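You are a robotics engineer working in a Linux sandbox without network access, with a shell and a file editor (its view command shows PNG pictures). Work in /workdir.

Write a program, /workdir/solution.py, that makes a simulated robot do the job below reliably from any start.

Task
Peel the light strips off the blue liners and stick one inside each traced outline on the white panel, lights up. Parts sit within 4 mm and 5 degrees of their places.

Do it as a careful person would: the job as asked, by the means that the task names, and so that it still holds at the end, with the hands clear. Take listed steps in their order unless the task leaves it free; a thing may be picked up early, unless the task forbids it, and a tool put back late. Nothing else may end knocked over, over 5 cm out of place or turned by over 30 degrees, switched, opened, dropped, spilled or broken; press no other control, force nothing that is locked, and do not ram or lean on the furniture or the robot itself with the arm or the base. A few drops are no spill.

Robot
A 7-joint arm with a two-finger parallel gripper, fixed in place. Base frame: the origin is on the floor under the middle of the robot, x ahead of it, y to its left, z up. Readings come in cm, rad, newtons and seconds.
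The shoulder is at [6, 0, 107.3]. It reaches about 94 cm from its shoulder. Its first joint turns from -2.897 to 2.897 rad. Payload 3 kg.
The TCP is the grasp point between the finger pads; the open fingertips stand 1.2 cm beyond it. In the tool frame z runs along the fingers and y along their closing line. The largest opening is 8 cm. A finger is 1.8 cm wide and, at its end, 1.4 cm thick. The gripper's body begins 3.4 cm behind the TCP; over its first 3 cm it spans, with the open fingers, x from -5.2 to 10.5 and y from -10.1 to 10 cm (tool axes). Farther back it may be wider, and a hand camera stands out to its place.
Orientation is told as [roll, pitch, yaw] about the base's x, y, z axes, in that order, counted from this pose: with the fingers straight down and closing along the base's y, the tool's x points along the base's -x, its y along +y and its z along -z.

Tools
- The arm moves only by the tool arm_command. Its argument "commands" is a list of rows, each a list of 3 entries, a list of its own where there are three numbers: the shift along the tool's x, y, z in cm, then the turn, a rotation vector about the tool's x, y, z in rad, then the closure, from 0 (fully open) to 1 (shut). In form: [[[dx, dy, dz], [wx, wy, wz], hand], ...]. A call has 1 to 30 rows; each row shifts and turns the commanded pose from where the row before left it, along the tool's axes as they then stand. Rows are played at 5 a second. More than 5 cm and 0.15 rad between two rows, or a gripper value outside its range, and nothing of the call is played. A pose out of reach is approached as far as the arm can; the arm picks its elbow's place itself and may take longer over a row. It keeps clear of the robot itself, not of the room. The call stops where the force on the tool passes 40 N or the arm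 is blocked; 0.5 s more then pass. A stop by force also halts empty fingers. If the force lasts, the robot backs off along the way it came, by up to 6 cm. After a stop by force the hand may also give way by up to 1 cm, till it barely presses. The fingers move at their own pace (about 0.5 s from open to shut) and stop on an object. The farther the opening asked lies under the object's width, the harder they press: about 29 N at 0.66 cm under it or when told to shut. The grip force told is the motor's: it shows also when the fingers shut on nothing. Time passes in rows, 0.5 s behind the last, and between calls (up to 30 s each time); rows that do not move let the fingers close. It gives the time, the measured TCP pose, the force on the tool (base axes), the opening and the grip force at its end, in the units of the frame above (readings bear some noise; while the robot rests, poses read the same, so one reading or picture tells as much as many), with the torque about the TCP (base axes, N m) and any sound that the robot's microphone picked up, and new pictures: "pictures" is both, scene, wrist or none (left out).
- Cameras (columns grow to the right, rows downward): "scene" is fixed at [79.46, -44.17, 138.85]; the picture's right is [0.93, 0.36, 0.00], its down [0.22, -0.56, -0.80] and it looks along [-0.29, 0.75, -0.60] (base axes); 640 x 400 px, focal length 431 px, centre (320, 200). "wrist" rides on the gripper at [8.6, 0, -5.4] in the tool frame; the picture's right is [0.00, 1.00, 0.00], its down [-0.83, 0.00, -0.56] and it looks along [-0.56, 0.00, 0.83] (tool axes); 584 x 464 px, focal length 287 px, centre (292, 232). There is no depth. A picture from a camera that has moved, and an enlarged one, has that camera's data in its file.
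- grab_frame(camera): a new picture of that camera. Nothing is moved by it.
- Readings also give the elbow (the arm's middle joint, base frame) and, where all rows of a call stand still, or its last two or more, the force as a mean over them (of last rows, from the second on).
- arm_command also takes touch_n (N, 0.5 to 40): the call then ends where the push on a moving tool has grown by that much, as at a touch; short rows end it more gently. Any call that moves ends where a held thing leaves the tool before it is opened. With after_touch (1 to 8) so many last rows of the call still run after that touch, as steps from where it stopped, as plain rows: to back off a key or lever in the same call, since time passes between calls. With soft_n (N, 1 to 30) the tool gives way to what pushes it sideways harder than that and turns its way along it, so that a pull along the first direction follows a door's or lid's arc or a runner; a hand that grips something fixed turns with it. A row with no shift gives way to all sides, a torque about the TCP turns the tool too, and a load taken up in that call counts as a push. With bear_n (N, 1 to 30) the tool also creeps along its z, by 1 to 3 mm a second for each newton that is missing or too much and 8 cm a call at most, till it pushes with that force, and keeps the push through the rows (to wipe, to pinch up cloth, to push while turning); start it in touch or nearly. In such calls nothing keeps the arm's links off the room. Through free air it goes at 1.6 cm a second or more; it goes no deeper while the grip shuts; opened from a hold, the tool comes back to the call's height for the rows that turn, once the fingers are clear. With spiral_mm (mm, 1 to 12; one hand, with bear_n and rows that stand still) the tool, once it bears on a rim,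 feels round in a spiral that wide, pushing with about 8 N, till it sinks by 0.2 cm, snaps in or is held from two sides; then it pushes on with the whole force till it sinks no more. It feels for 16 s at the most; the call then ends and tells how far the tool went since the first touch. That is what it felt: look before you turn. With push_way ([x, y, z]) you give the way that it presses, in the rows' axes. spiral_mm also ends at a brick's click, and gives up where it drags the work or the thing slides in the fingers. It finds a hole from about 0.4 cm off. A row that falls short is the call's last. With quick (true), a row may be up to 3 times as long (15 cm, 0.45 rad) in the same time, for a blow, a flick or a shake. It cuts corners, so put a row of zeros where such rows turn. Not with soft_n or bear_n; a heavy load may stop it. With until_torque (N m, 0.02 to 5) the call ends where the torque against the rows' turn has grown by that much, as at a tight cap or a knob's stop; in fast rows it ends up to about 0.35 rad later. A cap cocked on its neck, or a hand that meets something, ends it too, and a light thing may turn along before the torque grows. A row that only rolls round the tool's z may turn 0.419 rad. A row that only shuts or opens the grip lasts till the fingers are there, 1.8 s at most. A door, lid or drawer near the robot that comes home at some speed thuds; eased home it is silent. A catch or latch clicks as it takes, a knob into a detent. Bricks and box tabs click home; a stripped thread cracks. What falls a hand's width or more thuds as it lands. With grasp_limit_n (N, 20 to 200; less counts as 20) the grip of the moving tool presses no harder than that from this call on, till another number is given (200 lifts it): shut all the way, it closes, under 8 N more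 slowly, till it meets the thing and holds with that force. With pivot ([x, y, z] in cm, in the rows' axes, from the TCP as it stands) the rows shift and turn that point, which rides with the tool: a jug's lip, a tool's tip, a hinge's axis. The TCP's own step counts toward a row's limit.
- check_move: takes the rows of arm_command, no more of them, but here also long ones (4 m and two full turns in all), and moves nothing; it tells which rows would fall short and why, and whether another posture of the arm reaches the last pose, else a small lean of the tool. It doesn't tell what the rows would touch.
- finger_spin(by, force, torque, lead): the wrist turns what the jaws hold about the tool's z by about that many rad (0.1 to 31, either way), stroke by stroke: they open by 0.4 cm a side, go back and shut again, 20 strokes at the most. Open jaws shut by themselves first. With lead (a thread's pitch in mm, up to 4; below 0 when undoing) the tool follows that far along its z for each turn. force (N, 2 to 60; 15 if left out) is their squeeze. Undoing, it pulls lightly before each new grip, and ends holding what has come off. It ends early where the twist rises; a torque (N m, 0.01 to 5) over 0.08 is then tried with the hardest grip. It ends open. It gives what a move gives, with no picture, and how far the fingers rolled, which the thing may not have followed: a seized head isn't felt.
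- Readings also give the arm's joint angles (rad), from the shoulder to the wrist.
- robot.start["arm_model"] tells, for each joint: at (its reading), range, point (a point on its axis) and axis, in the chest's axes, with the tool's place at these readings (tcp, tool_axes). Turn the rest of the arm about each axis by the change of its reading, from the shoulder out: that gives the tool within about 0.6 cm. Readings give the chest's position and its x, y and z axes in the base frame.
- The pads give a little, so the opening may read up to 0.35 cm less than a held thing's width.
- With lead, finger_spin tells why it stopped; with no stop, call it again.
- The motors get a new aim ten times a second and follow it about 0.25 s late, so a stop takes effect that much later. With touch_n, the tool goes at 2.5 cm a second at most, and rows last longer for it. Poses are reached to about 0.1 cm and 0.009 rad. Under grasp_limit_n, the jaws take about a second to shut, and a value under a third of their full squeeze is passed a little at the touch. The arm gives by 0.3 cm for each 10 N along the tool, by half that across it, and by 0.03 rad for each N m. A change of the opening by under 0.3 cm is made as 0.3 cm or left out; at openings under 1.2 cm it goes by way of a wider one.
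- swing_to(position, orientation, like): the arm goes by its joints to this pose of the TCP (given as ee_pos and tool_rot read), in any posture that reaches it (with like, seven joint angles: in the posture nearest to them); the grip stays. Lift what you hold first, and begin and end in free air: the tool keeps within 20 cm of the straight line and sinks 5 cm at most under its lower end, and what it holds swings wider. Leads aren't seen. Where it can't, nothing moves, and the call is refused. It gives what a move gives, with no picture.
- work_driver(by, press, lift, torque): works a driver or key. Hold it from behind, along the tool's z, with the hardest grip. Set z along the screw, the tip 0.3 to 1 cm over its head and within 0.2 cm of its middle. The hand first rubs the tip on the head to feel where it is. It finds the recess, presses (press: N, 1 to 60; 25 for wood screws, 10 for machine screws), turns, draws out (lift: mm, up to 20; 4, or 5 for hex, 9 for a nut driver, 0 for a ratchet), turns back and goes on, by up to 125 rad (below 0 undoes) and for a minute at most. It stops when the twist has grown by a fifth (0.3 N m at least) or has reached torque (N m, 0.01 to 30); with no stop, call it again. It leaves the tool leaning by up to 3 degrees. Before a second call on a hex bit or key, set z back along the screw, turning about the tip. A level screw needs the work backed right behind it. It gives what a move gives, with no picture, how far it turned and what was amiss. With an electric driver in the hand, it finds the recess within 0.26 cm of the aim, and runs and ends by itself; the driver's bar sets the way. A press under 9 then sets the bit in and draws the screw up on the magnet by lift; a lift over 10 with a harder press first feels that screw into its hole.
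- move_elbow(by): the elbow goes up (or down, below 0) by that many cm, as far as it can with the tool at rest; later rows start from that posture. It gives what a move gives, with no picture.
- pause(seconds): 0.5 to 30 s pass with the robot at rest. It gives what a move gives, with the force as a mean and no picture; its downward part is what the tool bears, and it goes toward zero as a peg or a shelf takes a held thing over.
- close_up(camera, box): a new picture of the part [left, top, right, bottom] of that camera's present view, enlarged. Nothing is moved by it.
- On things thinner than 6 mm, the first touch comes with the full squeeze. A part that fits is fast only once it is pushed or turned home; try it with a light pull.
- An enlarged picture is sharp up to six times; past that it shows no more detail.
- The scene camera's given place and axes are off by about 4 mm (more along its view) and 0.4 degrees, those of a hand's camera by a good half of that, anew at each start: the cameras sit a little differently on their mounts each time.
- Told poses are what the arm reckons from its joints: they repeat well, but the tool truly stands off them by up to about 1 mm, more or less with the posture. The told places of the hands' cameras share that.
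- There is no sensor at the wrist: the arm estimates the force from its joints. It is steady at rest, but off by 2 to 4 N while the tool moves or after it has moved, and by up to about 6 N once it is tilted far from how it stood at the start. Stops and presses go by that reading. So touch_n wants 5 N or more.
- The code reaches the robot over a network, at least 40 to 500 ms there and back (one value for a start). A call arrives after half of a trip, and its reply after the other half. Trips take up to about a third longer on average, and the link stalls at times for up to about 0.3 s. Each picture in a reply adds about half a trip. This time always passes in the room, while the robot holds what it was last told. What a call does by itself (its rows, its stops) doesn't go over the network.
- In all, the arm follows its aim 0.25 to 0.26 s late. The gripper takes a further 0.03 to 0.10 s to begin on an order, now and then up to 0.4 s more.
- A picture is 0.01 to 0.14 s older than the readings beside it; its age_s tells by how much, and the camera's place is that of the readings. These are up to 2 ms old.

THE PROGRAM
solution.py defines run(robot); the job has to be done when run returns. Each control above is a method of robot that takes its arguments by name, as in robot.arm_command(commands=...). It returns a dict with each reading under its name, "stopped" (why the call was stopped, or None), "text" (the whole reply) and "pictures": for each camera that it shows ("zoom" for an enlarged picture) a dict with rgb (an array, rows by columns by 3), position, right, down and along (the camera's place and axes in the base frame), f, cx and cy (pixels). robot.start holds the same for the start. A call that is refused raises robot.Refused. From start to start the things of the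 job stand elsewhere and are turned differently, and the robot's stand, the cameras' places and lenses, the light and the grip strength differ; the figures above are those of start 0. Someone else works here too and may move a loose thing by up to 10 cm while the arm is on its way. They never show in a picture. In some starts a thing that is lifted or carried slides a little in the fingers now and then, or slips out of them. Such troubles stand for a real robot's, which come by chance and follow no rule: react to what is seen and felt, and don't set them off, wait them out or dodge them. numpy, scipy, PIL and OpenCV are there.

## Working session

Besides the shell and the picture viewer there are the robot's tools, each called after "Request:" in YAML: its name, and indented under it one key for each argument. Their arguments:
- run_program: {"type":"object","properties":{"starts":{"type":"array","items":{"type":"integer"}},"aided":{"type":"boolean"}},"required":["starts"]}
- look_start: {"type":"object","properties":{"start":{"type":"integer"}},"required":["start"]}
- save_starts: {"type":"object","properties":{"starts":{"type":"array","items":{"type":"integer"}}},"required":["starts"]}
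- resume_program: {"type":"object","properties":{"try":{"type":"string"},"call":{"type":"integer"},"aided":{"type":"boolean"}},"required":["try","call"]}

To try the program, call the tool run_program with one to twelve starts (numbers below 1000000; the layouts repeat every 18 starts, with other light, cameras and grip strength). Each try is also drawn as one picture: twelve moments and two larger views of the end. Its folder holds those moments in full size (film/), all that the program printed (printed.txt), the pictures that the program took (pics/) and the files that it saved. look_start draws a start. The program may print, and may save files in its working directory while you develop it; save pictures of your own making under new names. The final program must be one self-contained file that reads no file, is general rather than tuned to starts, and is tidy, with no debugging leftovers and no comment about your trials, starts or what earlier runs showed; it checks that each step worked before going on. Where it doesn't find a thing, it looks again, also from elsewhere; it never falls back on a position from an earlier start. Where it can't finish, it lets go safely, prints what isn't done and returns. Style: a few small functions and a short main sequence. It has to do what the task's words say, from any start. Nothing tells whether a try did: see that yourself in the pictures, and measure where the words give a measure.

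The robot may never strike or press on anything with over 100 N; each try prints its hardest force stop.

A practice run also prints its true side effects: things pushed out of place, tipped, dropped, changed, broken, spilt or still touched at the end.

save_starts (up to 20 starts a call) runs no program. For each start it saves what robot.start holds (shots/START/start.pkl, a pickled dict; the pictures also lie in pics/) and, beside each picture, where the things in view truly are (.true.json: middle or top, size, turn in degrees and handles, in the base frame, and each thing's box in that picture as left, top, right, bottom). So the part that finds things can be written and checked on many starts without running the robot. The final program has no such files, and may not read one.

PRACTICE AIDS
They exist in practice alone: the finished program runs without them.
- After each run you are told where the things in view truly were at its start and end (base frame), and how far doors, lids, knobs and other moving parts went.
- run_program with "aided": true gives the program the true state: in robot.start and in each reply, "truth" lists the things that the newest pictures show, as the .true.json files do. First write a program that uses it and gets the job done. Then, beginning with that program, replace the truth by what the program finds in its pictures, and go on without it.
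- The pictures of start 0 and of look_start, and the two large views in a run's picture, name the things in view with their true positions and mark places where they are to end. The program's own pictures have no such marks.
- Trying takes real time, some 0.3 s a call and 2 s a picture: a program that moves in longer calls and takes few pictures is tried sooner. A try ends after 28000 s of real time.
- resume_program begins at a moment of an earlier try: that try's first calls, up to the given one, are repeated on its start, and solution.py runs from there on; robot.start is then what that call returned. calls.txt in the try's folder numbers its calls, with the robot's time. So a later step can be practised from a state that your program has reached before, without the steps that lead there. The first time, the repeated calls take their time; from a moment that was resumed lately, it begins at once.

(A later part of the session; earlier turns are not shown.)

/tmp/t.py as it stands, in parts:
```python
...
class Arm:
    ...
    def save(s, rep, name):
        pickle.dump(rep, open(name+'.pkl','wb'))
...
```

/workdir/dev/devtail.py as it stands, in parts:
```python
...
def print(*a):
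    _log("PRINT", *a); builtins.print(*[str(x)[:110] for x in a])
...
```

```bash
cd /workdir && md5sum solution.py && wc -l solution.py && ls runs | tail -20 && ls runs/033_start125 runs/033_start125/film && for d in runs/032_* runs/033_*; do echo "== $d"; cat $d/printed.txt; done
```

```text
a9eb26f28e7bb6af71e2cedacf7aaebb  solution.py
1345 solution.py
031_start80
031_start85
032_start108
032_start109
032_start110
032_start111
032_start112
032_start113
032_start114
032_start115
032_start116
033_start117
033_start118
033_start119
033_start120
033_start121
033_start122
033_start123
033_start124
033_start125
runs/033_start125:
calls.txt
film
film.png
pics
printed.txt
solution.py

runs/033_start125/film:
00_0s.png
01_21s.png
02_46s.png
03_82s.png
04_105s.png
05_130s.png
06_162s.png
07_203s.png
08_253s.png
09_348s.png
10_433s.png
11_529s.png
== runs/032_start108
the strip's lights are not seen between the fingers; looking again
13 of 13 outlines hold their strips.
== runs/032_start109
13 of 13 outlines hold their strips.
== runs/032_start110
stopped in row 11: the held thing left the tool; the commanded pose is now the measured one; looking again
13 of 13 outlines hold their strips.
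== runs/032_start111
13 of 13 outlines hold their strips.
== runs/032_start112
stopped in row 11: the held thing left the tool; the commanded pose is now the measured one; looking again
13 of 13 outlines hold their strips.
== runs/032_start113
13 of 13 outlines hold their strips.
== runs/032_start114
13 of 13 outlines hold their strips.
== runs/032_start115
13 of 13 outlines hold their strips.
== runs/032_start116
another strip lies in the way; looking again
the strip has slipped out; looking again
13 of 13 outlines hold their strips.
== runs/033_start117
13 of 13 outlines hold their strips.
== runs/033_start118
13 of 13 outlines hold their strips.
== runs/033_start119
13 of 13 outlines hold their strips.
== runs/033_start120
13 of 13 outlines hold their strips.
== runs/033_start121
stopped in row 4: the held thing left the tool; the commanded pose is now the measured one; looking again
13 of 13 outlines hold their strips.
== runs/033_start122
stopped in row 2: the held thing left the tool; the commanded pose is now the measured one; looking again
13 of 13 outlines hold their strips.
== runs/033_start123
stopped in row 6: the held thing left the tool; the commanded pose is now the measured one; looking again
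stopped in row 20: the held thing left the tool; the commanded pose is now the measured one; looking again
13 of 13 outlines hold their strips.
== runs/033_start124
stopped in row 3: the held thing left the tool; the commanded pose is now the measured one; looking again
13 of 13 outlines hold their strips.
== runs/033_start125
another strip lies in the way; looking again
13 of 13 outlines hold their strips.
```

```bash
cd /workdir && cat solution.py
```

```text
"""Take the light strips off their liners and stick one inside each outline on the white panel.

Strips are recognised by their rows of yellow LEDs, outlines by their dark lines.
Lengths are in cm, angles in rad, and places in the base frame unless said otherwise.
"""
from collections import Counter
from dataclasses import dataclass, field, replace
from itertools import product

import cv2
import numpy as np
from scipy.optimize import least_squares, minimize
from scipy.spatial import cKDTree
from scipy.spatial.transform import Rotation

UP = np.array([0.0, 0.0, 1.0])
NO_POINTS = np.zeros((0, 3))

# The parts.
UNDERLINE, LONG, SHORT = 17, 7, 3                   # a strip's kind is its number of LEDs
LENGTH = {UNDERLINE: 28.0, LONG: 11.0, SHORT: 5.0}
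NAME = {UNDERLINE: "underline", LONG: "long", SHORT: "short"}
WIDTH, HEIGHT, LED_SIZE = 1.2, 1.0, 0.47
OUTLINE_MARGIN = 0.22                               # an outline runs this far outside its strip
LINER_THICKNESS = 0.3

# The robot.
FINGERS_DOWN = np.diag([-1.0, 1.0, -1.0])
CAMERA = np.array([8.6, 0.0, -5.4])                 # tool frame
HAND_CORNERS = np.array([[x, y, -3.4] for x in (-5.2, 10.5) for y in (-10.1, 10.1)])
FINGER_TIP, FINGER_HALF_WIDTH, FINGER_THICKNESS = 1.2, 0.9, 1.4
FULL_OPENING = 8.0
TCP_TO_WRIST, WRIST_OFFSET = 20.7, 8.8
WRIST_REACH = (22.0, 70.5)                          # least and most distance of the wrist from the shoulder
TWIST_RANGE = (-1.85, 3.52)                         # the hand's yaw, counted from the arm's bearing
EASY_RADIUS = 55.0

# The way of working.
TIP_GAP = 0.3                                       # fingertips stay this far above a strip's underside
TOLERANCES = (0.18, 0.24, 0.3)                      # how far a strip's ends may be off: first, second, later tries
CARRY_HEIGHT, TRAVEL_HEIGHT = 4.0, 5.0              # of the TCP above the panel
PUSH_DISTANCE = 4.5


class Setback(Exception):
    """A step did not work; the hand has to let go and look again."""


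# ---------------------------------------------------------------- geometry

def heading(yaw):
    return np.array([np.cos(yaw), np.sin(yaw), 0.0])


def yaw_of(vector):
    return np.arctan2(vector[1], vector[0])


def wrap(angle):
    return (angle + np.pi) % (2 * np.pi) - np.pi


def turn(rotvec):
    return Rotation.from_rotvec(rotvec).as_matrix()


def turn_between(a, b):
    """The smallest rotation vector that takes the unit vector a to b."""
    normal = np.cross(a, b)
    return normal * np.arctan2(np.linalg.norm(normal), a @ b) / max(np.linalg.norm(normal), 1e-9)


def tool_axes(yaw, pitch=0.0, roll=0.0):
    """Tool axes with the camera facing along yaw; a positive pitch makes it look more steeply down."""
    return Rotation.from_euler("xyz", [roll, pitch, yaw]).as_matrix() @ FINGERS_DOWN


def grid(centre, yaw, half_length, half_width, step):
    """A level, turned grid of points, as rows by columns by 3."""
    u, v = np.meshgrid(np.arange(-half_length, half_length, step), np.arange(-half_width, half_width, step))
    return centre + u[..., None] * heading(yaw) + v[..., None] * heading(yaw + np.pi / 2)


@dataclass(eq=False)
class Slab:
    """A flat rectangular thing, told by the middle of its top and its long axis."""
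    centre: np.ndarray
    axis: np.ndarray
    length: float
    width: float

    @property
    def yaw(self):
        return yaw_of(self.axis)

    def at(self, along, across=0.0):
        return (self.centre + np.multiply.outer(along, self.axis)
                + np.multiply.outer(across, heading(self.yaw + np.pi / 2)))

    def local(self, points):
        offset = points - self.centre
        return offset @ heading(self.yaw), offset @ heading(self.yaw + np.pi / 2)

    def distance(self, points):
        """Level distance of points from the footprint, negative inside."""
        along, across = self.local(points)
        a, b = np.abs(along) - self.length / 2, np.abs(across) - self.width / 2
        return np.hypot(np.maximum(a, 0), np.maximum(b, 0)) + np.minimum(np.maximum(a, b), 0)

    def rim(self):
        along = np.linspace(-0.5, 0.5, int(self.length * 8)) * self.length
        across = np.linspace(-0.5, 0.5, int(self.width * 8)) * self.width
        return np.concatenate([self.at(along, s * self.width / 2) for s in (-1, 1)]
                              + [self.at(s * self.length / 2, across) for s in (-1, 1)])


@dataclass(eq=False)
class Strip(Slab):
    """A light strip, or the place where one is to lie."""
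    kind: int = LONG
    seen_from: float = np.inf     # the camera's distance when it was measured
    lit: bool = True              # its LEDs face up
    settled: bool = False         # a close look has shown it inside an outline

    @staticmethod
    def of(kind, centre, axis, **state):
        return Strip(np.array(centre), axis / np.linalg.norm(axis), LENGTH[kind], WIDTH, kind, **state)

    @property
    def ends(self):
        return self.at(np.array([-0.5, 0.5]) * self.length)

    @property
    def slots(self):
        return np.arange(self.kind) - (self.kind - 1) / 2

    @property
    def outline(self):
        """Points on a line traced around it, at the level of its top."""
        return replace(self, length=self.length + 2 * OUTLINE_MARGIN, width=WIDTH + 2 * OUTLINE_MARGIN).rim()

    def leds(self, slots=None):
        return self.at((self.slots if slots is None else slots) * self.length / self.kind)

    def misfit(self, other):
        """How far its worse end is from the other's, on the level; a short one counts as longer, to bound its angle."""
        ends = np.array([-0.5, 0.5]) * max(self.length, 8.0)
        apart = self.at(ends) - other.at(ends * np.copysign(1, self.axis @ other.axis))
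        return np.linalg.norm(apart[:, :2], axis=1).max()

    def overlaps(self, other):
        return min(np.median(self.distance(other.leds())), np.median(other.distance(self.leds()))) < 0.5

    def moved(self, axes, shift):
        return replace(self, centre=axes @ self.centre + shift, axis=axes @ self.axis)


# ---------------------------------------------------------------- pictures

def project(pic, points):
    offset = points - pic["position"]
    scale = pic["f"] / np.maximum(offset @ pic["along"], 1e-3)
    return np.stack([pic["cx"] - 0.5 + scale * (offset @ pic["right"]),
                     pic["cy"] - 0.5 + scale * (offset @ pic["down"])], -1)


def on_level(pic, pixels, z):
    """Where the rays through these pixels meet the level z."""
    rays = (pic["along"] + (pixels[:, :1] + 0.5 - pic["cx"]) / pic["f"] * pic["right"]
            + (pixels[:, 1:] + 0.5 - pic["cy"]) / pic["f"] * pic["down"])
    return pic["position"] + rays * (z - pic["position"][2]) / np.minimum(rays[:, 2:], -0.05)


def in_view(pic, points, margin=2):
    """Which points lie within the picture, by a margin in pixels, and are not hidden by the fingers."""
    u, v = np.moveaxis(project(pic, points), -1, 0)
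    rows, columns = pic["rgb"].shape[:2]
    inside = (u > margin) & (u < columns - 1 - margin) & (v > margin) & (v < rows - 1 - margin)
    if "opening" not in pic:
        return inside
    return inside & ((v < pic["cy"] + 0.255 * pic["f"]) | (np.abs(u - pic["cx"]) < 0.046 * pic["f"] * pic["opening"]))


def sample(pic, image, points):
    """The image's values at a grid of points, NaN where they are not in view."""
    pixels = project(pic, points).astype(np.float32)
    values = cv2.remap(image.astype(np.float32), pixels[..., 0], pixels[..., 1], cv2.INTER_LINEAR)
    return np.where(in_view(pic, points), values, np.nan)


def remounted(pic, mount):
    """The hand camera's picture with its place corrected by a shift and a turn in the tool frame."""
    tool = pic["tool"]
    axes = {name: turn(tool @ mount[3:]) @ pic[name] for name in ("right", "down", "along")}
    return dict(pic, position=pic["position"] + tool @ mount[:3], **axes)


def blue_mask(pic):
    hue, saturation, value = cv2.split(cv2.cvtColor(cv2.GaussianBlur(pic["rgb"], (0, 0), 1), cv2.COLOR_RGB2HSV))
    return (hue > 96) & (hue < 111) & (saturation > 105) & (value > 50)


def ink(pic):
    """How much darker each pixel is than its surroundings, for thin lines only."""
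    grey = cv2.GaussianBlur(pic["rgb"].mean(2).astype(np.float32), (0, 0), 0.6)
    paper = cv2.morphologyEx(grey, cv2.MORPH_CLOSE, np.ones((7, 7)))
    return (paper - grey) / (paper + 20)


def find_leds(pic):
    """Pixel centres and areas of the small yellow patches."""
    red, green, blue = cv2.split(np.log(cv2.GaussianBlur(pic["rgb"].astype(np.float32), (0, 0), 0.8) + 12))
    white = (np.abs(red - blue) < 0.3) & (np.abs(green - red) < 0.15) & (blue >= np.percentile(blue, 60))
    yellow = np.minimum(red, green) - blue
    yellow -= np.median(yellow[white]) if white.any() else 0
    yellow[(red - green > 0.28) | (green - red > 0.12) | (red < np.log(50))] = 0
    found = []
    for level in 0.06 * 1.2 ** np.arange(14):       # each patch is cut out at about half of its own peak
        _, labels, boxes, _ = cv2.connectedComponentsWithStats((yellow > level).astype(np.uint8))
        for label in np.flatnonzero((boxes[:, 4] >= 2) & (boxes[:, 2:4].max(1) < 50)):
            x, y, w, h, _ = boxes[label]
            box = np.s_[y - 1:y + h + 1, x - 1:x + w + 1]
            if min(x, y) > 0 and y + h < yellow.shape[0] and x + w < yellow.shape[1]:
                peak = yellow[box][labels[box] == label].max()
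                if 0.45 <= level / peak < 0.54:
                    weight = np.clip(yellow[box] / peak - 0.35, 0, 0.3) / 0.3
                    rows, columns = np.mgrid[box]
                    found.append([np.average(columns, weights=weight), np.average(rows, weights=weight), weight.sum()])
    found = np.array(found).reshape(-1, 3)
    return found[:, :2], found[:, 2]


def due_areas(pic, points, facing=UP):
    """How many pixels LEDs at these points should cover."""
    rays = points - pic["position"]
    depth = np.maximum(rays @ pic["along"], 0.1)
    return (LED_SIZE * pic["f"] / depth) ** 2 * np.abs(rays @ facing) / depth


# ---------------------------------------------------------------- finding the strips

def led_rows(pic, z):
    """Whole rows of LEDs near the level z, each as (rough strip, its slots that were seen, the LEDs' numbers)."""
    if len(pic["leds"]) < SHORT:
        return []
    points = on_level(pic, pic["leds"], z)
    tree, free = cKDTree(points), np.linalg.norm(points - pic["position"], axis=1) < 60
    apart = np.linalg.norm(points[:, None] - points, axis=2)
    rows = []
    for kind, length in LENGTH.items():
        span = length * (kind - 1) / kind
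        for i, j in zip(*np.nonzero(np.triu(np.abs(apart / span - 1) < 0.15))):
            step = (points[j] - points[i]) / (kind - 1)
            miss, nearest = tree.query(points[i] + np.arange(-1, kind + 1)[:, None] * step)
            aside = np.abs((points[nearest] - points[i]) @ heading(yaw_of(step) + np.pi / 2))
            hit = (miss < max(0.3, 0.025 * length)) & (aside < 0.25) & free[nearest]
            whole = hit[1] and hit[-2] and not hit[0] and not hit[-1] and hit.sum() >= 0.8 * kind
            if whole and in_view(pic, np.array([points[i] - 1.2 * step, points[j] + 1.2 * step])).all():
                free[nearest[hit]] = False
                middle = (points[i] + points[j]) / 2
                strip = Strip.of(kind, middle, step, seen_from=np.linalg.norm(middle - pic["position"]))
                rows.append((strip, strip.slots[hit[1:-1]], nearest[hit]))
    return rows


def nudged(strip, change):
    """The strip shifted by change[:3], with its axis bent sideways and upward by change[3:]."""
    axis = strip.axis + change[3] * heading(strip.yaw + np.pi / 2) + change[4] * UP
    return replace(strip, centre=strip.centre + change[:3], axis=axis / np.linalg.norm(axis))


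def fit_strip(pic, guess, slots, pixels):
    """The pose near the guess whose LEDs fall on these pixels."""
    def residuals(change):
        seen = (project(pic, nudged(guess, change).leds(slots)) - pixels) / 0.3
        return np.concatenate([seen.ravel(), change[2:] / [0.4, 1.0, 0.04]])
    return nudged(guess, least_squares(residuals, np.zeros(5), method="lm").x)


def led_level(pics, rough):
    """The level of the strips' tops, told by how large their rows of LEDs look."""
    levels = []
    for pic, z in product(pics, rough + np.arange(-4, 5, 2)):
        for strip, slots, numbers in led_rows(pic, z):
            if strip.kind != SHORT:
                first, last = on_level(pic, pic["leds"][numbers[[0, -1]]], z)
                scale = np.ptp(slots) * strip.length / strip.kind / np.linalg.norm(last - first)
                levels.append(pic["position"][2] + scale * (z - pic["position"][2]))
    if not levels:
        raise Setback("no strips were seen")
    return np.median(levels)


def follow_strips(pics, z):
    """The strips that two or more views show, each as (rough strip, [(view, slots, pixels), ...])."""
    tracks = []
    for view, pic in enumerate(pics):
        for strip, slots, numbers in led_rows(pic, z):
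            near = [t for t in tracks if t[0].kind == strip.kind and t[0].misfit(strip) < 1.4]
            track = min(near, key=lambda t: t[0].misfit(strip), default=(strip, []))
            track[1].append((view, slots * np.sign(track[0].axis @ strip.axis), pic["leds"][numbers]))
            if not near:
                tracks.append(track)
    return [t for t in tracks if len(t[1]) > 1]


def calibrate(pics, rough):
    """The hand camera's mounting error that makes the views agree, and the strips that two or more of them show."""
    tracks = follow_strips(pics, led_level(pics, rough))
    if len(tracks) < 3:
        raise Setback("too few strips were seen from several sides")

    def strips(x):
        return [nudged(t[0], change) for t, change in zip(tracks, x[6:].reshape(-1, 5))]

    def residuals(x):
        views = [remounted(pic, x[:6]) for pic in pics]
        seen = [(project(views[view], strip.leds(slots)) - pixels).ravel() / 0.3
                for strip, track in zip(strips(x), tracks) for view, slots, pixels in track[1]]
        return np.concatenate(seen + [x[:3] / 0.2, x[3:6] / 0.004])
    x = np.zeros(6 + 5 * len(tracks))
    for loss in ("soft_l1", "cauchy"):
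        x = least_squares(residuals, x, loss=loss, x_scale="jac", max_nfev=40).x
    if np.median(np.abs(residuals(x))) > 1.5 or np.abs(x[:3]).max() > 1.2 or np.abs(x[3:6]).max() > 0.03:
        raise Setback("the views of the strips do not agree")
    return x[:6], strips(x)


def find_held(pic, guess, tcp):
    """The strip in the fingers, which may have slid or swung a little between the pads; None if it is not there."""
    x, y, z = pic["tool"].T

    def slipped(change):
        axes = turn(change[2] * y + change[4] * z)
        return guess.moved(axes, tcp - axes @ tcp + change[0] * x + change[1] * z + change[3] * y)

    def likeness(points):
        """How well each LED in the picture matches each of these points, in place and size."""
< truncated lines 339-1020 >
...anel:
            return panel, pic
    raise Setback("the panel was not found")


def view_over(arm, panel, along, across, height, yaw, pitch):
    """A picture from a place told in the panel's own frame."""
    return arm.view_from(panel.at(along, across) + height * UP, panel.yaw + np.pi / 2 + yaw, pitch)


def survey(arm, pictures, aside):
    """Calibrates the hand camera and finds the panel, liner, outlines and strips; `aside` shifts the views."""
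    arm.mount = np.zeros(6)
    panel, overview = locate_panel(arm, pictures)
    views = ((-16, -16, 24, -1.5, 0.0), (28, -18, 30, -0.6, 0.3), (0, -16, 28, 0.0, 0.58), (-24, -16, 30, 0.5, 0.4),
             (16, -17, 24, 1.5, 0.0), (0, -27, 22, 0.0, -0.1))
    pics = [view_over(arm, panel, along + aside, *rest) for along, *rest in views]
    arm.mount, strips = calibrate(pics, panel.centre[2] + HEIGHT / 2)
    pics, overview = [remounted(pic, arm.mount) for pic in pics], remounted(overview, arm.mount)
    liner_z = np.percentile([strip.centre[2] for strip in strips], 75) - HEIGHT
    panel.centre[2] = liner_z + HEIGHT / 2
    close = []
    for across in (-9, -13, -6):
        for along in np.array([-0.27, 0, 0.27]) * panel.length + aside:
            pic = view_over(arm, panel, along, across, 21, 0.0, 0.17)
            close.append(dict(pic, ink=ink(pic)))
        panel.centre[2] = panel_height(close, panel)
        liner = find_liner([overview] + pics, panel, liner_z)
        panel = find_panel(overview, np.append(liner.centre[:2], panel.centre[2])) or panel
        places = find_outlines(close, panel)
        if len(places) >= len(strips):
            break
    if not places:
        raise Setback("no outlines were found")
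    bench = Bench(panel, liner, places)
    for pic in [overview] + pics + close:
        bench.update(pic)
    return bench


def travel(arm, bench, position, axes, height, load=NO_POINTS):
    """Crosses the bench to a pose, at least this high, with the hand and its load well away from the card."""
    arm.rise_to(bench.panel.centre[2] + height)
    above = np.append(position[:2], max(bench.panel.centre[2] + height, position[2]))
    corners = np.concatenate([HAND_CORNERS, load])
    depths = [bench.into_card(p + corners @ a.T) for p, a in [(arm.position, arm.axes)] + arm.path(above, axes, 3.0)]
    if max(depths) > max(depths[0], depths[-1]) + 0.3:
        away = -(max(depths) + 1) * heading(bench.panel.yaw + np.pi / 2)
        arm.move(arm.within_reach(arm.position + away, arm.axes))
        arm.move(arm.within_reach(above + away, axes), axes)
    arm.move(above, axes)
    if position[2] < above[2] - 0.3:
        arm.move(position, axes)


def look_at(arm, bench, point, height):
    """A picture of the table around a point, as steeply from above as the arm reaches."""
    yaw = bench.panel.yaw + np.pi / 2
    yaw += wrap(arm.bearing(point) - yaw) / 2
    for pitch in (0.3, 0.15, 0.0, -0.15, -0.3):
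        axes = tool_axes(yaw, pitch)
        camera = np.append(point[:2], bench.panel.centre[2] + height) - height * np.tan(0.4 - pitch) * heading(yaw)
        if arm.reaches(camera - axes @ CAMERA, axes):
            break
    arm.rise_to(bench.panel.centre[2] + 12)
    arm.open_to(FULL_OPENING)
    travel(arm, bench, arm.within_reach(camera - axes @ CAMERA, axes), axes, 12)
    pic = arm.picture()
    bench.update(pic)
    return pic


def search(arm, bench):
    """Looks over the table, beginning near the hand, until every strip is accounted for, lights up or not."""
    views = [(along, across, 26) for along in (-30, -10, 10, 30) for across in (-24, -12, 0)]
    views += [(along, across, 40) for along in (-34, 0, 42) for across in (-18, -2)]
    views = [(bench.panel.at(along, across), height) for along, across, height in views]
    views.sort(key=lambda view: np.linalg.norm(view[0] - arm.position) + view[1])
    for point, height in views:
        pic = look_at(arm, bench, point, height)
        area = Slab(point, bench.panel.axis, 56, 36)
        for kind in bench.missing():
            bar = find_unlit(pic, bench, kind, lambda b: area.distance(b.centre) < 0 and bench.worth_a_look(b), 0.42)
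            if bar:
                bench.strips.append(bar)
                bench.followed_up.append(bar)
        if not bench.missing():
            break
    bench.given_up = len(bench.missing())


def inspect(arm, bench, grip):
    """Looks closely at where the grip's strip should lie; gives the strip of its kind that is there, if any."""
    strip, axes = grip.strip, tool_axes(arm.lean_and_yaw(grip.position, grip.axes)[1], grip.hold.pitch / 2)
    arm.rise_to(bench.panel.centre[2] + TRAVEL_HEIGHT)
    arm.open_to(max(grip.opening, 2.4))
    position = strip.centre + max(strip.length / 2 - 6.0, 0) * axes[:, 0] + max(6.5, 0.55 * strip.length) * UP
    for extra in (0, 6):
        travel(arm, bench, arm.within_reach(position + extra * (UP + axes[:, 0] / 3), axes), axes, TRAVEL_HEIGHT)
        pic = arm.picture()
        bench.strips = [s for s in bench.strips if s is not strip]
        near = [s for s in bench.update(pic) if s in bench.strips and s.kind == strip.kind and s.misfit(strip) < 2.0]
        if near:
            return min(near, key=strip.misfit)
        if extra or not strip.lit:
            area, least = replace(strip, length=8, width=6), 0.42 if strip.lit else 0.28
            bar = find_unlit(pic, bench, strip.kind, lambda b: area.distance(b.centre) < 0, least)
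            if bar:
                bench.strips.append(bar)
                return bar
    return None


def review(arm, bench):
    """Looks at what seems left over, and over the whole panel, to notice any strip that has left its outline."""
    for strip in [s for s in bench.strips if not bench.home(s)]:
        look_at(arm, bench, strip.centre, 24)
    for along in np.array([0.27, 0, -0.27]) * bench.panel.length:
        look_at(arm, bench, bench.panel.at(along, -1.0), 24)


# ---------------------------------------------------------------- handling a strip

def take(arm, bench, grip):
    """Grips a strip; gives its pose in the tool frame."""
    arm.open_to(grip.opening)
    travel(arm, bench, grip.position + 2.0 * UP, grip.axes, TRAVEL_HEIGHT - 2.0)
    bench.failed_grips.append(grip.position)
    for sideways in (0.0, 0.15, -0.15):
        position = grip.position + sideways * grip.axes[:, 1]
        arm.move(position + 1.3 * UP, grip.axes)
        touched = arm.feel_to(position)
        if arm.position[2] < position[2] + 0.35:
            break
    else:
        raise Setback("a finger came down on something")
    if touched:
        arm.shift_through([0.15 * UP])
    arm.open_to(0)
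    bench.strips.remove(grip.strip)
    if abs(arm.opening - grip.width) > 0.55:
        raise Setback("the fingers did not find the strip")
    bench.failed_grips.pop()
    held = grip.strip.moved(arm.axes.T, -arm.axes.T @ arm.position)
    held.centre[1] = 0.0
    return held


def pose_for(held, release):
    """The tool pose, nearest to the planned one, that puts the held strip at its goal."""
    goal = release.strip
    axes = turn(turn_between(release.axes @ held.axis, goal.axis)) @ release.axes
    return goal.centre - axes @ held.centre, axes


def carry(arm, bench, held, release):
    """Brings the held strip over its goal; the farther an end sticks out, the higher, since it may droop."""
    height = CARRY_HEIGHT + 0.25 * max(np.abs(held.ends[:, 0]).max() - LENGTH[LONG] / 2, 0)
    position, axes = pose_for(held, release)
    travel(arm, bench, np.append(position[:2], bench.panel.centre[2] + height), axes, height, held.ends)
    if not arm.holding:
        raise Setback("the strip has slipped out")


def stray_leds(bench, pic, held, goal):
    """How many LEDs a picture shows beside the goal that belong neither to a known strip nor to the held one."""
    points = on_level(pic, pic["leds"], goal.centre[2])
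    stray = (goal.distance(points) < 3.0) & (held.distance(on_level(pic, pic["leds"], held.centre[2])) > 0.4)
    for strip in bench.strips:
        stray &= strip.distance(on_level(pic, pic["leds"], strip.centre[2])) > 0.4
    return np.sum(stray & (pic["led_areas"] > 20))


def aim(arm, bench, held, release):
    """Carries the strip over its goal, checks its seat in the fingers and the goal; gives its tool-frame pose."""
    for _ in range(3):
        carry(arm, bench, held, release)
        pic = arm.picture()
        found = find_held(pic, held.moved(arm.axes, arm.position), arm.position)
        if found is None or not arm.holding:
            raise Setback("the strip's lights are not seen between the fingers")
        if stray_leds(bench, pic, found, release.strip) >= 2:
            raise Setback("another strip lies in the way")
        before, held = held, found.moved(arm.axes.T, -arm.axes.T @ arm.position)
        if np.linalg.norm(held.at(np.array([-2, 2])) - before.at(np.array([-2, 2])), axis=1).max() < 0.3:
            break
    return held


def put_down(arm, bench, held, release):
    """Lowers the held strip till it touches, presses it on if that is in an outline, and lets go."""
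    position, axes = pose_for(held, release)
    arm.move(position + (HEIGHT + 0.6) * UP, axes)
    arm.move(position + (HEIGHT + 0.4) * UP, axes)
    arm.feel_down_to(position[2] - 0.6)
    place = bench.home(release.strip)
    if not arm.holding:
        raise Setback("the strip has slipped out")
    if place and arm.position[2] > position[2] + 0.45:
        raise Setback("the strip came down on something")
    if place:
        arm.press()
        bench.tries[place] += 1
    arm.open_to(min(release.opening, arm.opening + 0.9))
    bench.strips.append(replace(release.strip, lit=held.lit))


def roll_over(arm, bench, held, release):
    """Sets the strip down before the liner's edge and rolls it over that edge by a quarter turn with a fingertip."""
    width, inward, lever = arm.opening + 0.08, heading(bench.liner.yaw + np.pi / 2), 0.4
    position, axes = pose_for(held, release)
    position[2] = bench.liner.centre[2] + lever + FINGER_TIP
    arm.move(position + 1.5 * UP, axes)
    arm.feel_to(position)
    arm.open_to(2.6)
    if arm.feel_to(position + 2.0 * inward):
        # The fingertip follows its spot on the strip, which turns about the liner's edge, with a light squeeze.
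        spoke = lever * UP - width * inward
        arm.shift_through([0.93 * turn(-angle * bench.liner.axis) @ spoke - spoke for angle in np.linspace(0, 1.5, 13)])
    bench.strips.append(replace(release.strip, centre=release.strip.centre + 1.2 * inward, lit=False))


def move_strip(arm, bench, plan):
    """Takes a strip to the plan's goal; if that fails, and the fingers still hold it, puts it aside on the liner."""
    held = take(arm, bench, plan.grip)
    try:
        if held.lit:
            if arm.opening < WIDTH - 0.21:
                raise Setback("the strip lies on its side")
            put_down(arm, bench, aim(arm, bench, held, plan.release), plan.release)
        else:
            carry(arm, bench, held, plan.release)
            finish = roll_over if bench.liner.distance(plan.release.strip.centre) > 0 else put_down
            finish(arm, bench, held, plan.release)
    except Setback:
        if arm.holding:
            trouble, spot = arm.position, bench.free_spot(held)
            in_hand = held.moved(arm.axes, trouble)
            aside = release_at(arm, bench, in_hand, spot, bench.obstacles(spot, held), plan.grip.hold)
            carry(arm, bench, held, aside)
            put_down(arm, bench, replace(held, lit=False), aside)
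            look_at(arm, bench, trouble, 24)
        raise
    if bench.raised(plan.grip.strip):
        look_at(arm, bench, plan.grip.strip.centre, 24)


def push_strip(arm, bench, plan):
    """Pushes a strip that cannot be gripped where it lies, and looks where it has gone."""
    grip = plan.grip
    bench.failed_grips.append(grip.position)
    travel(arm, bench, grip.position + 2.0 * UP, grip.axes, TRAVEL_HEIGHT)
    arm.open_to(0.1)
    if arm.feel_to(grip.position) and arm.position[2] > grip.position[2] + 0.35:
        raise Setback("a finger came down on something")
    arm.push(plan.way)
    look_at(arm, bench, grip.strip.centre + PUSH_DISTANCE / 2 * plan.way, 24)


def let_go(arm, bench):
    """Sets down whatever the fingers hold, opens them and lifts the hand clear."""
    if arm.holding:
        arm.feel_down_to(bench.floor(arm.position) + FINGER_TIP)
        arm.shift_through([0.15 * UP])
        arm.open_to(arm.opening + 0.8)
    if arm.position[2] < bench.panel.centre[2] + 10 or not arm.reaches(arm.position, arm.axes):
        arm.back_off(bench.panel.centre[2] + 10)


# ---------------------------------------------------------------- the job

def step(arm, bench):
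    """Looks closely at one strip and moves it if it has to be moved; False if there is nothing more to do."""
    arm.straighten(bench.panel.centre[2] + 30)
    if len(bench.missing()) > bench.given_up:
        search(arm, bench)
    place, plan = next_plan(arm, bench)
    if plan is None:
        review(arm, bench)
        return next_plan(arm, bench)[1] is not None or len(bench.missing()) > bench.given_up
    bench.visits[place] += 1
    strip = inspect(arm, bench, plan.grip)
    if strip is None:
        return True
    strip.settled = bench.well_placed(strip)
    if not strip.settled or (strip in bench.in_the_way(place) and bench.home(strip) is not place):
        plan = plan_for(arm, bench, strip, place)
        if plan.grip.room < 0.15:
            plan = cheapest([plan, plan_push(arm, bench, strip)])
        if np.isfinite(plan.cost):
            action = move_strip if plan.release else push_strip
            action(arm, bench, plan)
    return True


def report(bench):
    for place in bench.open_places():
        print(f"Not done: the {NAME[place.kind]} outline at {place.centre[:2].round(1)} holds no well placed strip.")
    for strip in bench.strips:
        if not bench.home(strip):
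            print(f"Not done: the {NAME[strip.kind]} strip at {strip.centre[:2].round(1)} is left over.")
    print(f"{len(bench.places) - len(bench.open_places())} of {len(bench.places)} outlines hold their strips.")


def run(robot):
    arm, bench = Arm(robot), None
    parking = arm.position, arm.axes
    for aside in (0.0, 4.0, -4.0):
        try:
            bench = bench or survey(arm, robot.start["pictures"], aside)
        except (Setback, robot.Refused) as setback:
            print(f"{setback}; looking again")
    if bench is None:
        print("Not done: no strip was stuck on.")
        return
    for _ in range(9 * len(bench.places)):
        try:
            if not step(arm, bench):
                travel(arm, bench, *parking, 20)
                break
        except (Setback, robot.Refused) as setback:
            print(f"{setback}; looking again")
            let_go(arm, bench)
            bench.given_up = 0
    let_go(arm, bench)
    report(bench)
```

```bash
cd /workdir && cat dev/score.py
```

```text
import sys, pickle, numpy as np
np.set_printoptions(suppress=True, precision=2, linewidth=200)
PAT=[(11,-22,9.8,105.9),(11,-17.4,9.8,74.1),(11,-12.8,9.8,105.9),(11,-8.2,9.8,74.1),(11,-1.7,9.8,90),(11,3.3,9.8,90),(11,7.9,9.8,122.3),(11,12.5,9.8,90),(11,17.5,9.8,90),(5,21,4.9,0),(5,21,9.8,0),(5,21,14.7,0),(28,0,0,0)]
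def score(T):
    """T: rows of (length, x, y, z, yaw)"""
    T=np.array(T,float); U=T[T[:,0]==28][0]
    yaw=-45 if abs((U[4]+45+90)%180-90)<20 else -90
    e1=np.array([np.cos(np.radians(yaw)),np.sin(np.radians(yaw))]); e2=np.array([-e1[1],e1[0]])
    u,v=T[:,1:3]@e1,T[:,1:3]@e2
    u0,v0=np.round((U[1:3]@e1-0.5)/5)*5+0.5,np.round((U[1:3]@e2-0.4)/5)*5+0.4
    out=[]
    for L,pu,pv,a in PAT:
        d=np.c_[u-u0-pu,v-v0-pv]; n=np.linalg.norm(d,axis=1)+100*(T[:,0]!=L); i=n.argmin()
        out.append([*d[i],n[i],(T[i,4]-yaw-a+90)%180-90,T[i,3]])
    o=np.array(out)
    ok=o[:,2].max()<0.4 and np.abs(o[:,3]).max()<5 and (o[:,4]==75.5).all()
    return f"{'OK ' if ok else 'BAD'} n={len(T)} origin {u0:.1f},{v0:.1f} bias {o[:,:2].mean(0)} worst {o[:,2].max():.2f} cm (#{o[:,2].argmax()}) {np.abs(o[:,3]).max():.1f} deg z {sorted(set(o[:,4].tolist()))}"
if __name__=="__main__":
  for run in sys.argv[1:]:
    P=pickle.load(open(f"/workdir/runs/{run}/pics.pkl","rb")); T={}
    for p in P[-3:]:
        for t in p['truth'] or []:
            if 'strip' in t['name']: T[tuple(np.round(t['centre'][:2]))]=[t['size'][0],*t['centre'],t['yaw']]
    try: print(run,score(list(T.values())))
    except Exception as e: print(run,'?',e)
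```

```bash
cd /workdir && python3 -c "
from PIL import Image
import glob
ds=sorted(glob.glob('runs/032_*')+glob.glob('runs/033_*'))
print(Image.open(ds[0]+'/film.png').size, Image.open(sorted(glob.glob(ds[0]+'/film/*'))[-1]).size)
for d in ds: print(d, len(glob.glob(d+'/pics/*.png')), sorted(glob.glob(d+'/pics/*.png'))[-3:])
"; for d in runs/032_* runs/033_*; do md5sum $d/solution.py; done | cut -c1-32 | sort | uniq -c
```

```text
(1280, 1000) (640, 400)
runs/032_start108 63 ['runs/032_start108/pics/448_wrist.png', 'runs/032_start108/pics/451_wrist.png', 'runs/032_start108/pics/454_wrist.png']
runs/032_start109 59 ['runs/032_start109/pics/388_wrist.png', 'runs/032_start109/pics/391_wrist.png', 'runs/032_start109/pics/394_wrist.png']
runs/032_start110 60 ['runs/032_start110/pics/417_wrist.png', 'runs/032_start110/pics/420_wrist.png', 'runs/032_start110/pics/423_wrist.png']
runs/032_start111 60 ['runs/032_start111/pics/410_wrist.png', 'runs/032_start111/pics/413_wrist.png', 'runs/032_start111/pics/416_wrist.png']
runs/032_start112 64 ['runs/032_start112/pics/470_wrist.png', 'runs/032_start112/pics/473_wrist.png', 'runs/032_start112/pics/477_wrist.png']
runs/032_start113 58 ['runs/032_start113/pics/413_wrist.png', 'runs/032_start113/pics/416_wrist.png', 'runs/032_start113/pics/419_wrist.png']
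runs/032_start114 54 ['runs/032_start114/pics/374_wrist.png', 'runs/032_start114/pics/378_wrist.png', 'runs/032_start114/pics/381_wrist.png']
runs/032_start115 66 ['runs/032_start115/pics/466_wrist.png', 'runs/032_start115/pics/469_wrist.png', 'runs/032_start115/pics/472_wrist.png']
runs/032_start116 69 ['runs/032_start116/pics/457_wrist.png', 'runs/032_start116/pics/460_wrist.png', 'runs/032_start116/pics/463_wrist.png']
runs/033_start117 57 ['runs/033_start117/pics/378_wrist.png', 'runs/033_start117/pics/381_wrist.png', 'runs/033_start117/pics/384_wrist.png']
runs/033_start118 59 ['runs/033_start118/pics/406_wrist.png', 'runs/033_start118/pics/409_wrist.png', 'runs/033_start118/pics/412_wrist.png']
runs/033_start119 54 ['runs/033_start119/pics/370_wrist.png', 'runs/033_start119/pics/373_wrist.png', 'runs/033_start119/pics/377_wrist.png']
runs/033_start120 58 ['runs/033_start120/pics/413_wrist.png', 'runs/033_start120/pics/416_wrist.png', 'runs/033_start120/pics/419_wrist.png']
runs/033_start121 61 ['runs/033_start121/pics/416_wrist.png', 'runs/033_start121/pics/420_wrist.png', 'runs/033_start121/pics/423_wrist.png']
runs/033_start122 56 ['runs/033_start122/pics/398_wrist.png', 'runs/033_start122/pics/401_wrist.png', 'runs/033_start122/pics/404_wrist.png']
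runs/033_start123 64 ['runs/033_start123/pics/440_wrist.png', 'runs/033_start123/pics/443_wrist.png', 'runs/033_start123/pics/447_wrist.png']
runs/033_start124 65 ['runs/033_start124/pics/449_wrist.png', 'runs/033_start124/pics/452_wrist.png', 'runs/033_start124/pics/455_wrist.png']
runs/033_start125 64 ['runs/033_start125/pics/446_wrist.png', 'runs/033_start125/pics/449_wrist.png', 'runs/033_start125/pics/452_wrist.png']
     18 a9eb26f28e7bb6af71e2cedacf7aaebb
```

View /workdir/runs/033_start123/film.png

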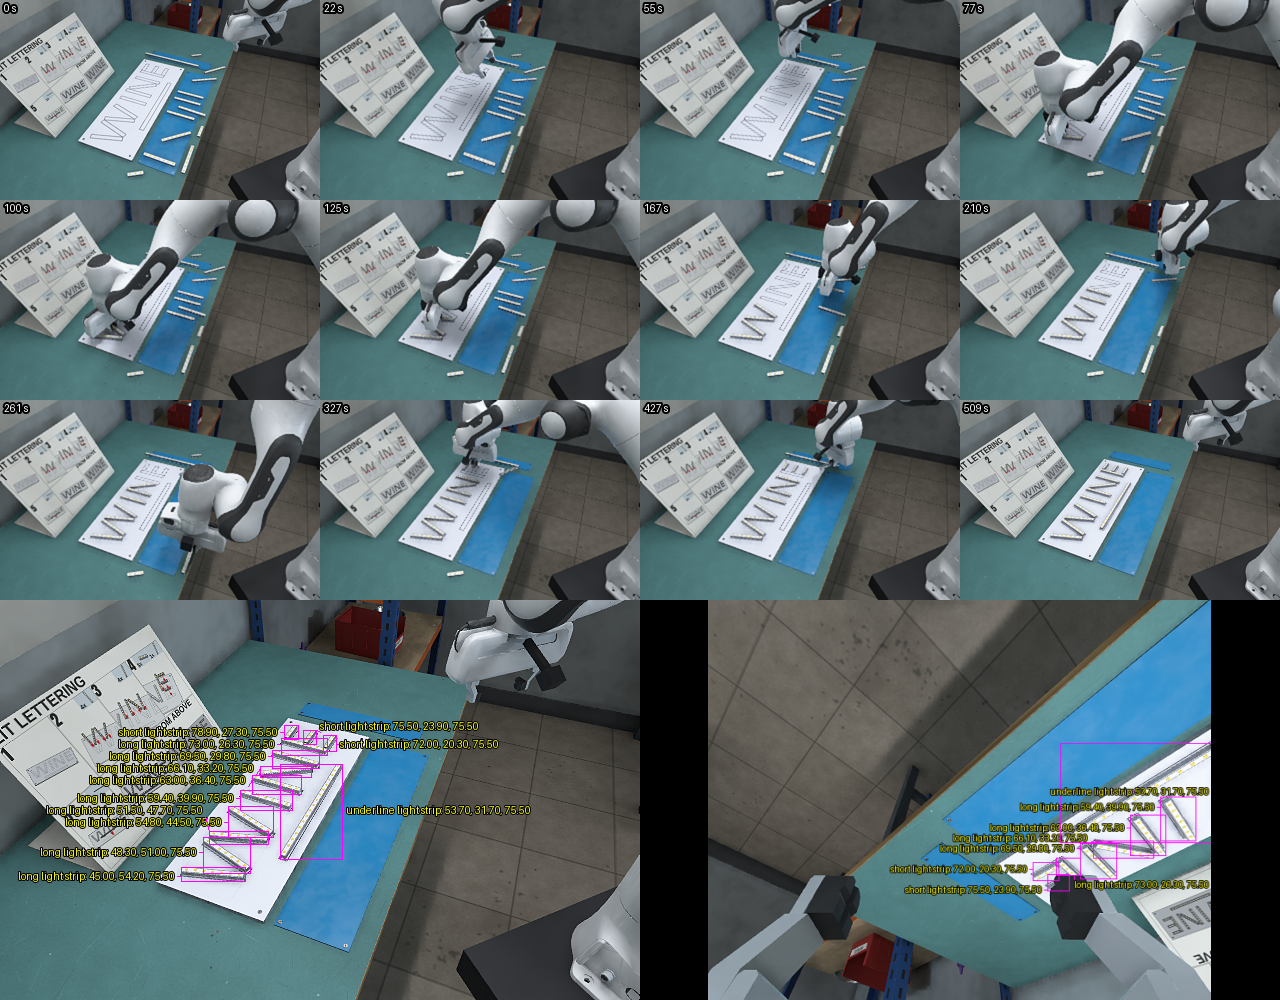

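```bash
cd /workdir && mkdir -p dev/final_check && python3 -c "
from PIL import Image, ImageDraw
import glob
ds=sorted(glob.glob('runs/032_*')+glob.glob('runs/033_*'))
for k in range(3):
    sheet=Image.new('RGB',(3*584,6*290))
    for r,d in enumerate(ds[6*k:6*k+6]):
        ps=sorted(glob.glob(d+'/pics/*.png'))[-3:]
        for c,p in enumerate(ps[::-1]):
            im=Image.open(p).convert('RGB').crop((0,20,584,310))
            ImageDraw.Draw(im).text((4,4),d[-3:],fill=(255,0,0))
            sheet.paste(im,(c*584,r*290))
    sheet.save(f'dev/final_check/sheet{k}.png')
"
```

```text
(no output)
```

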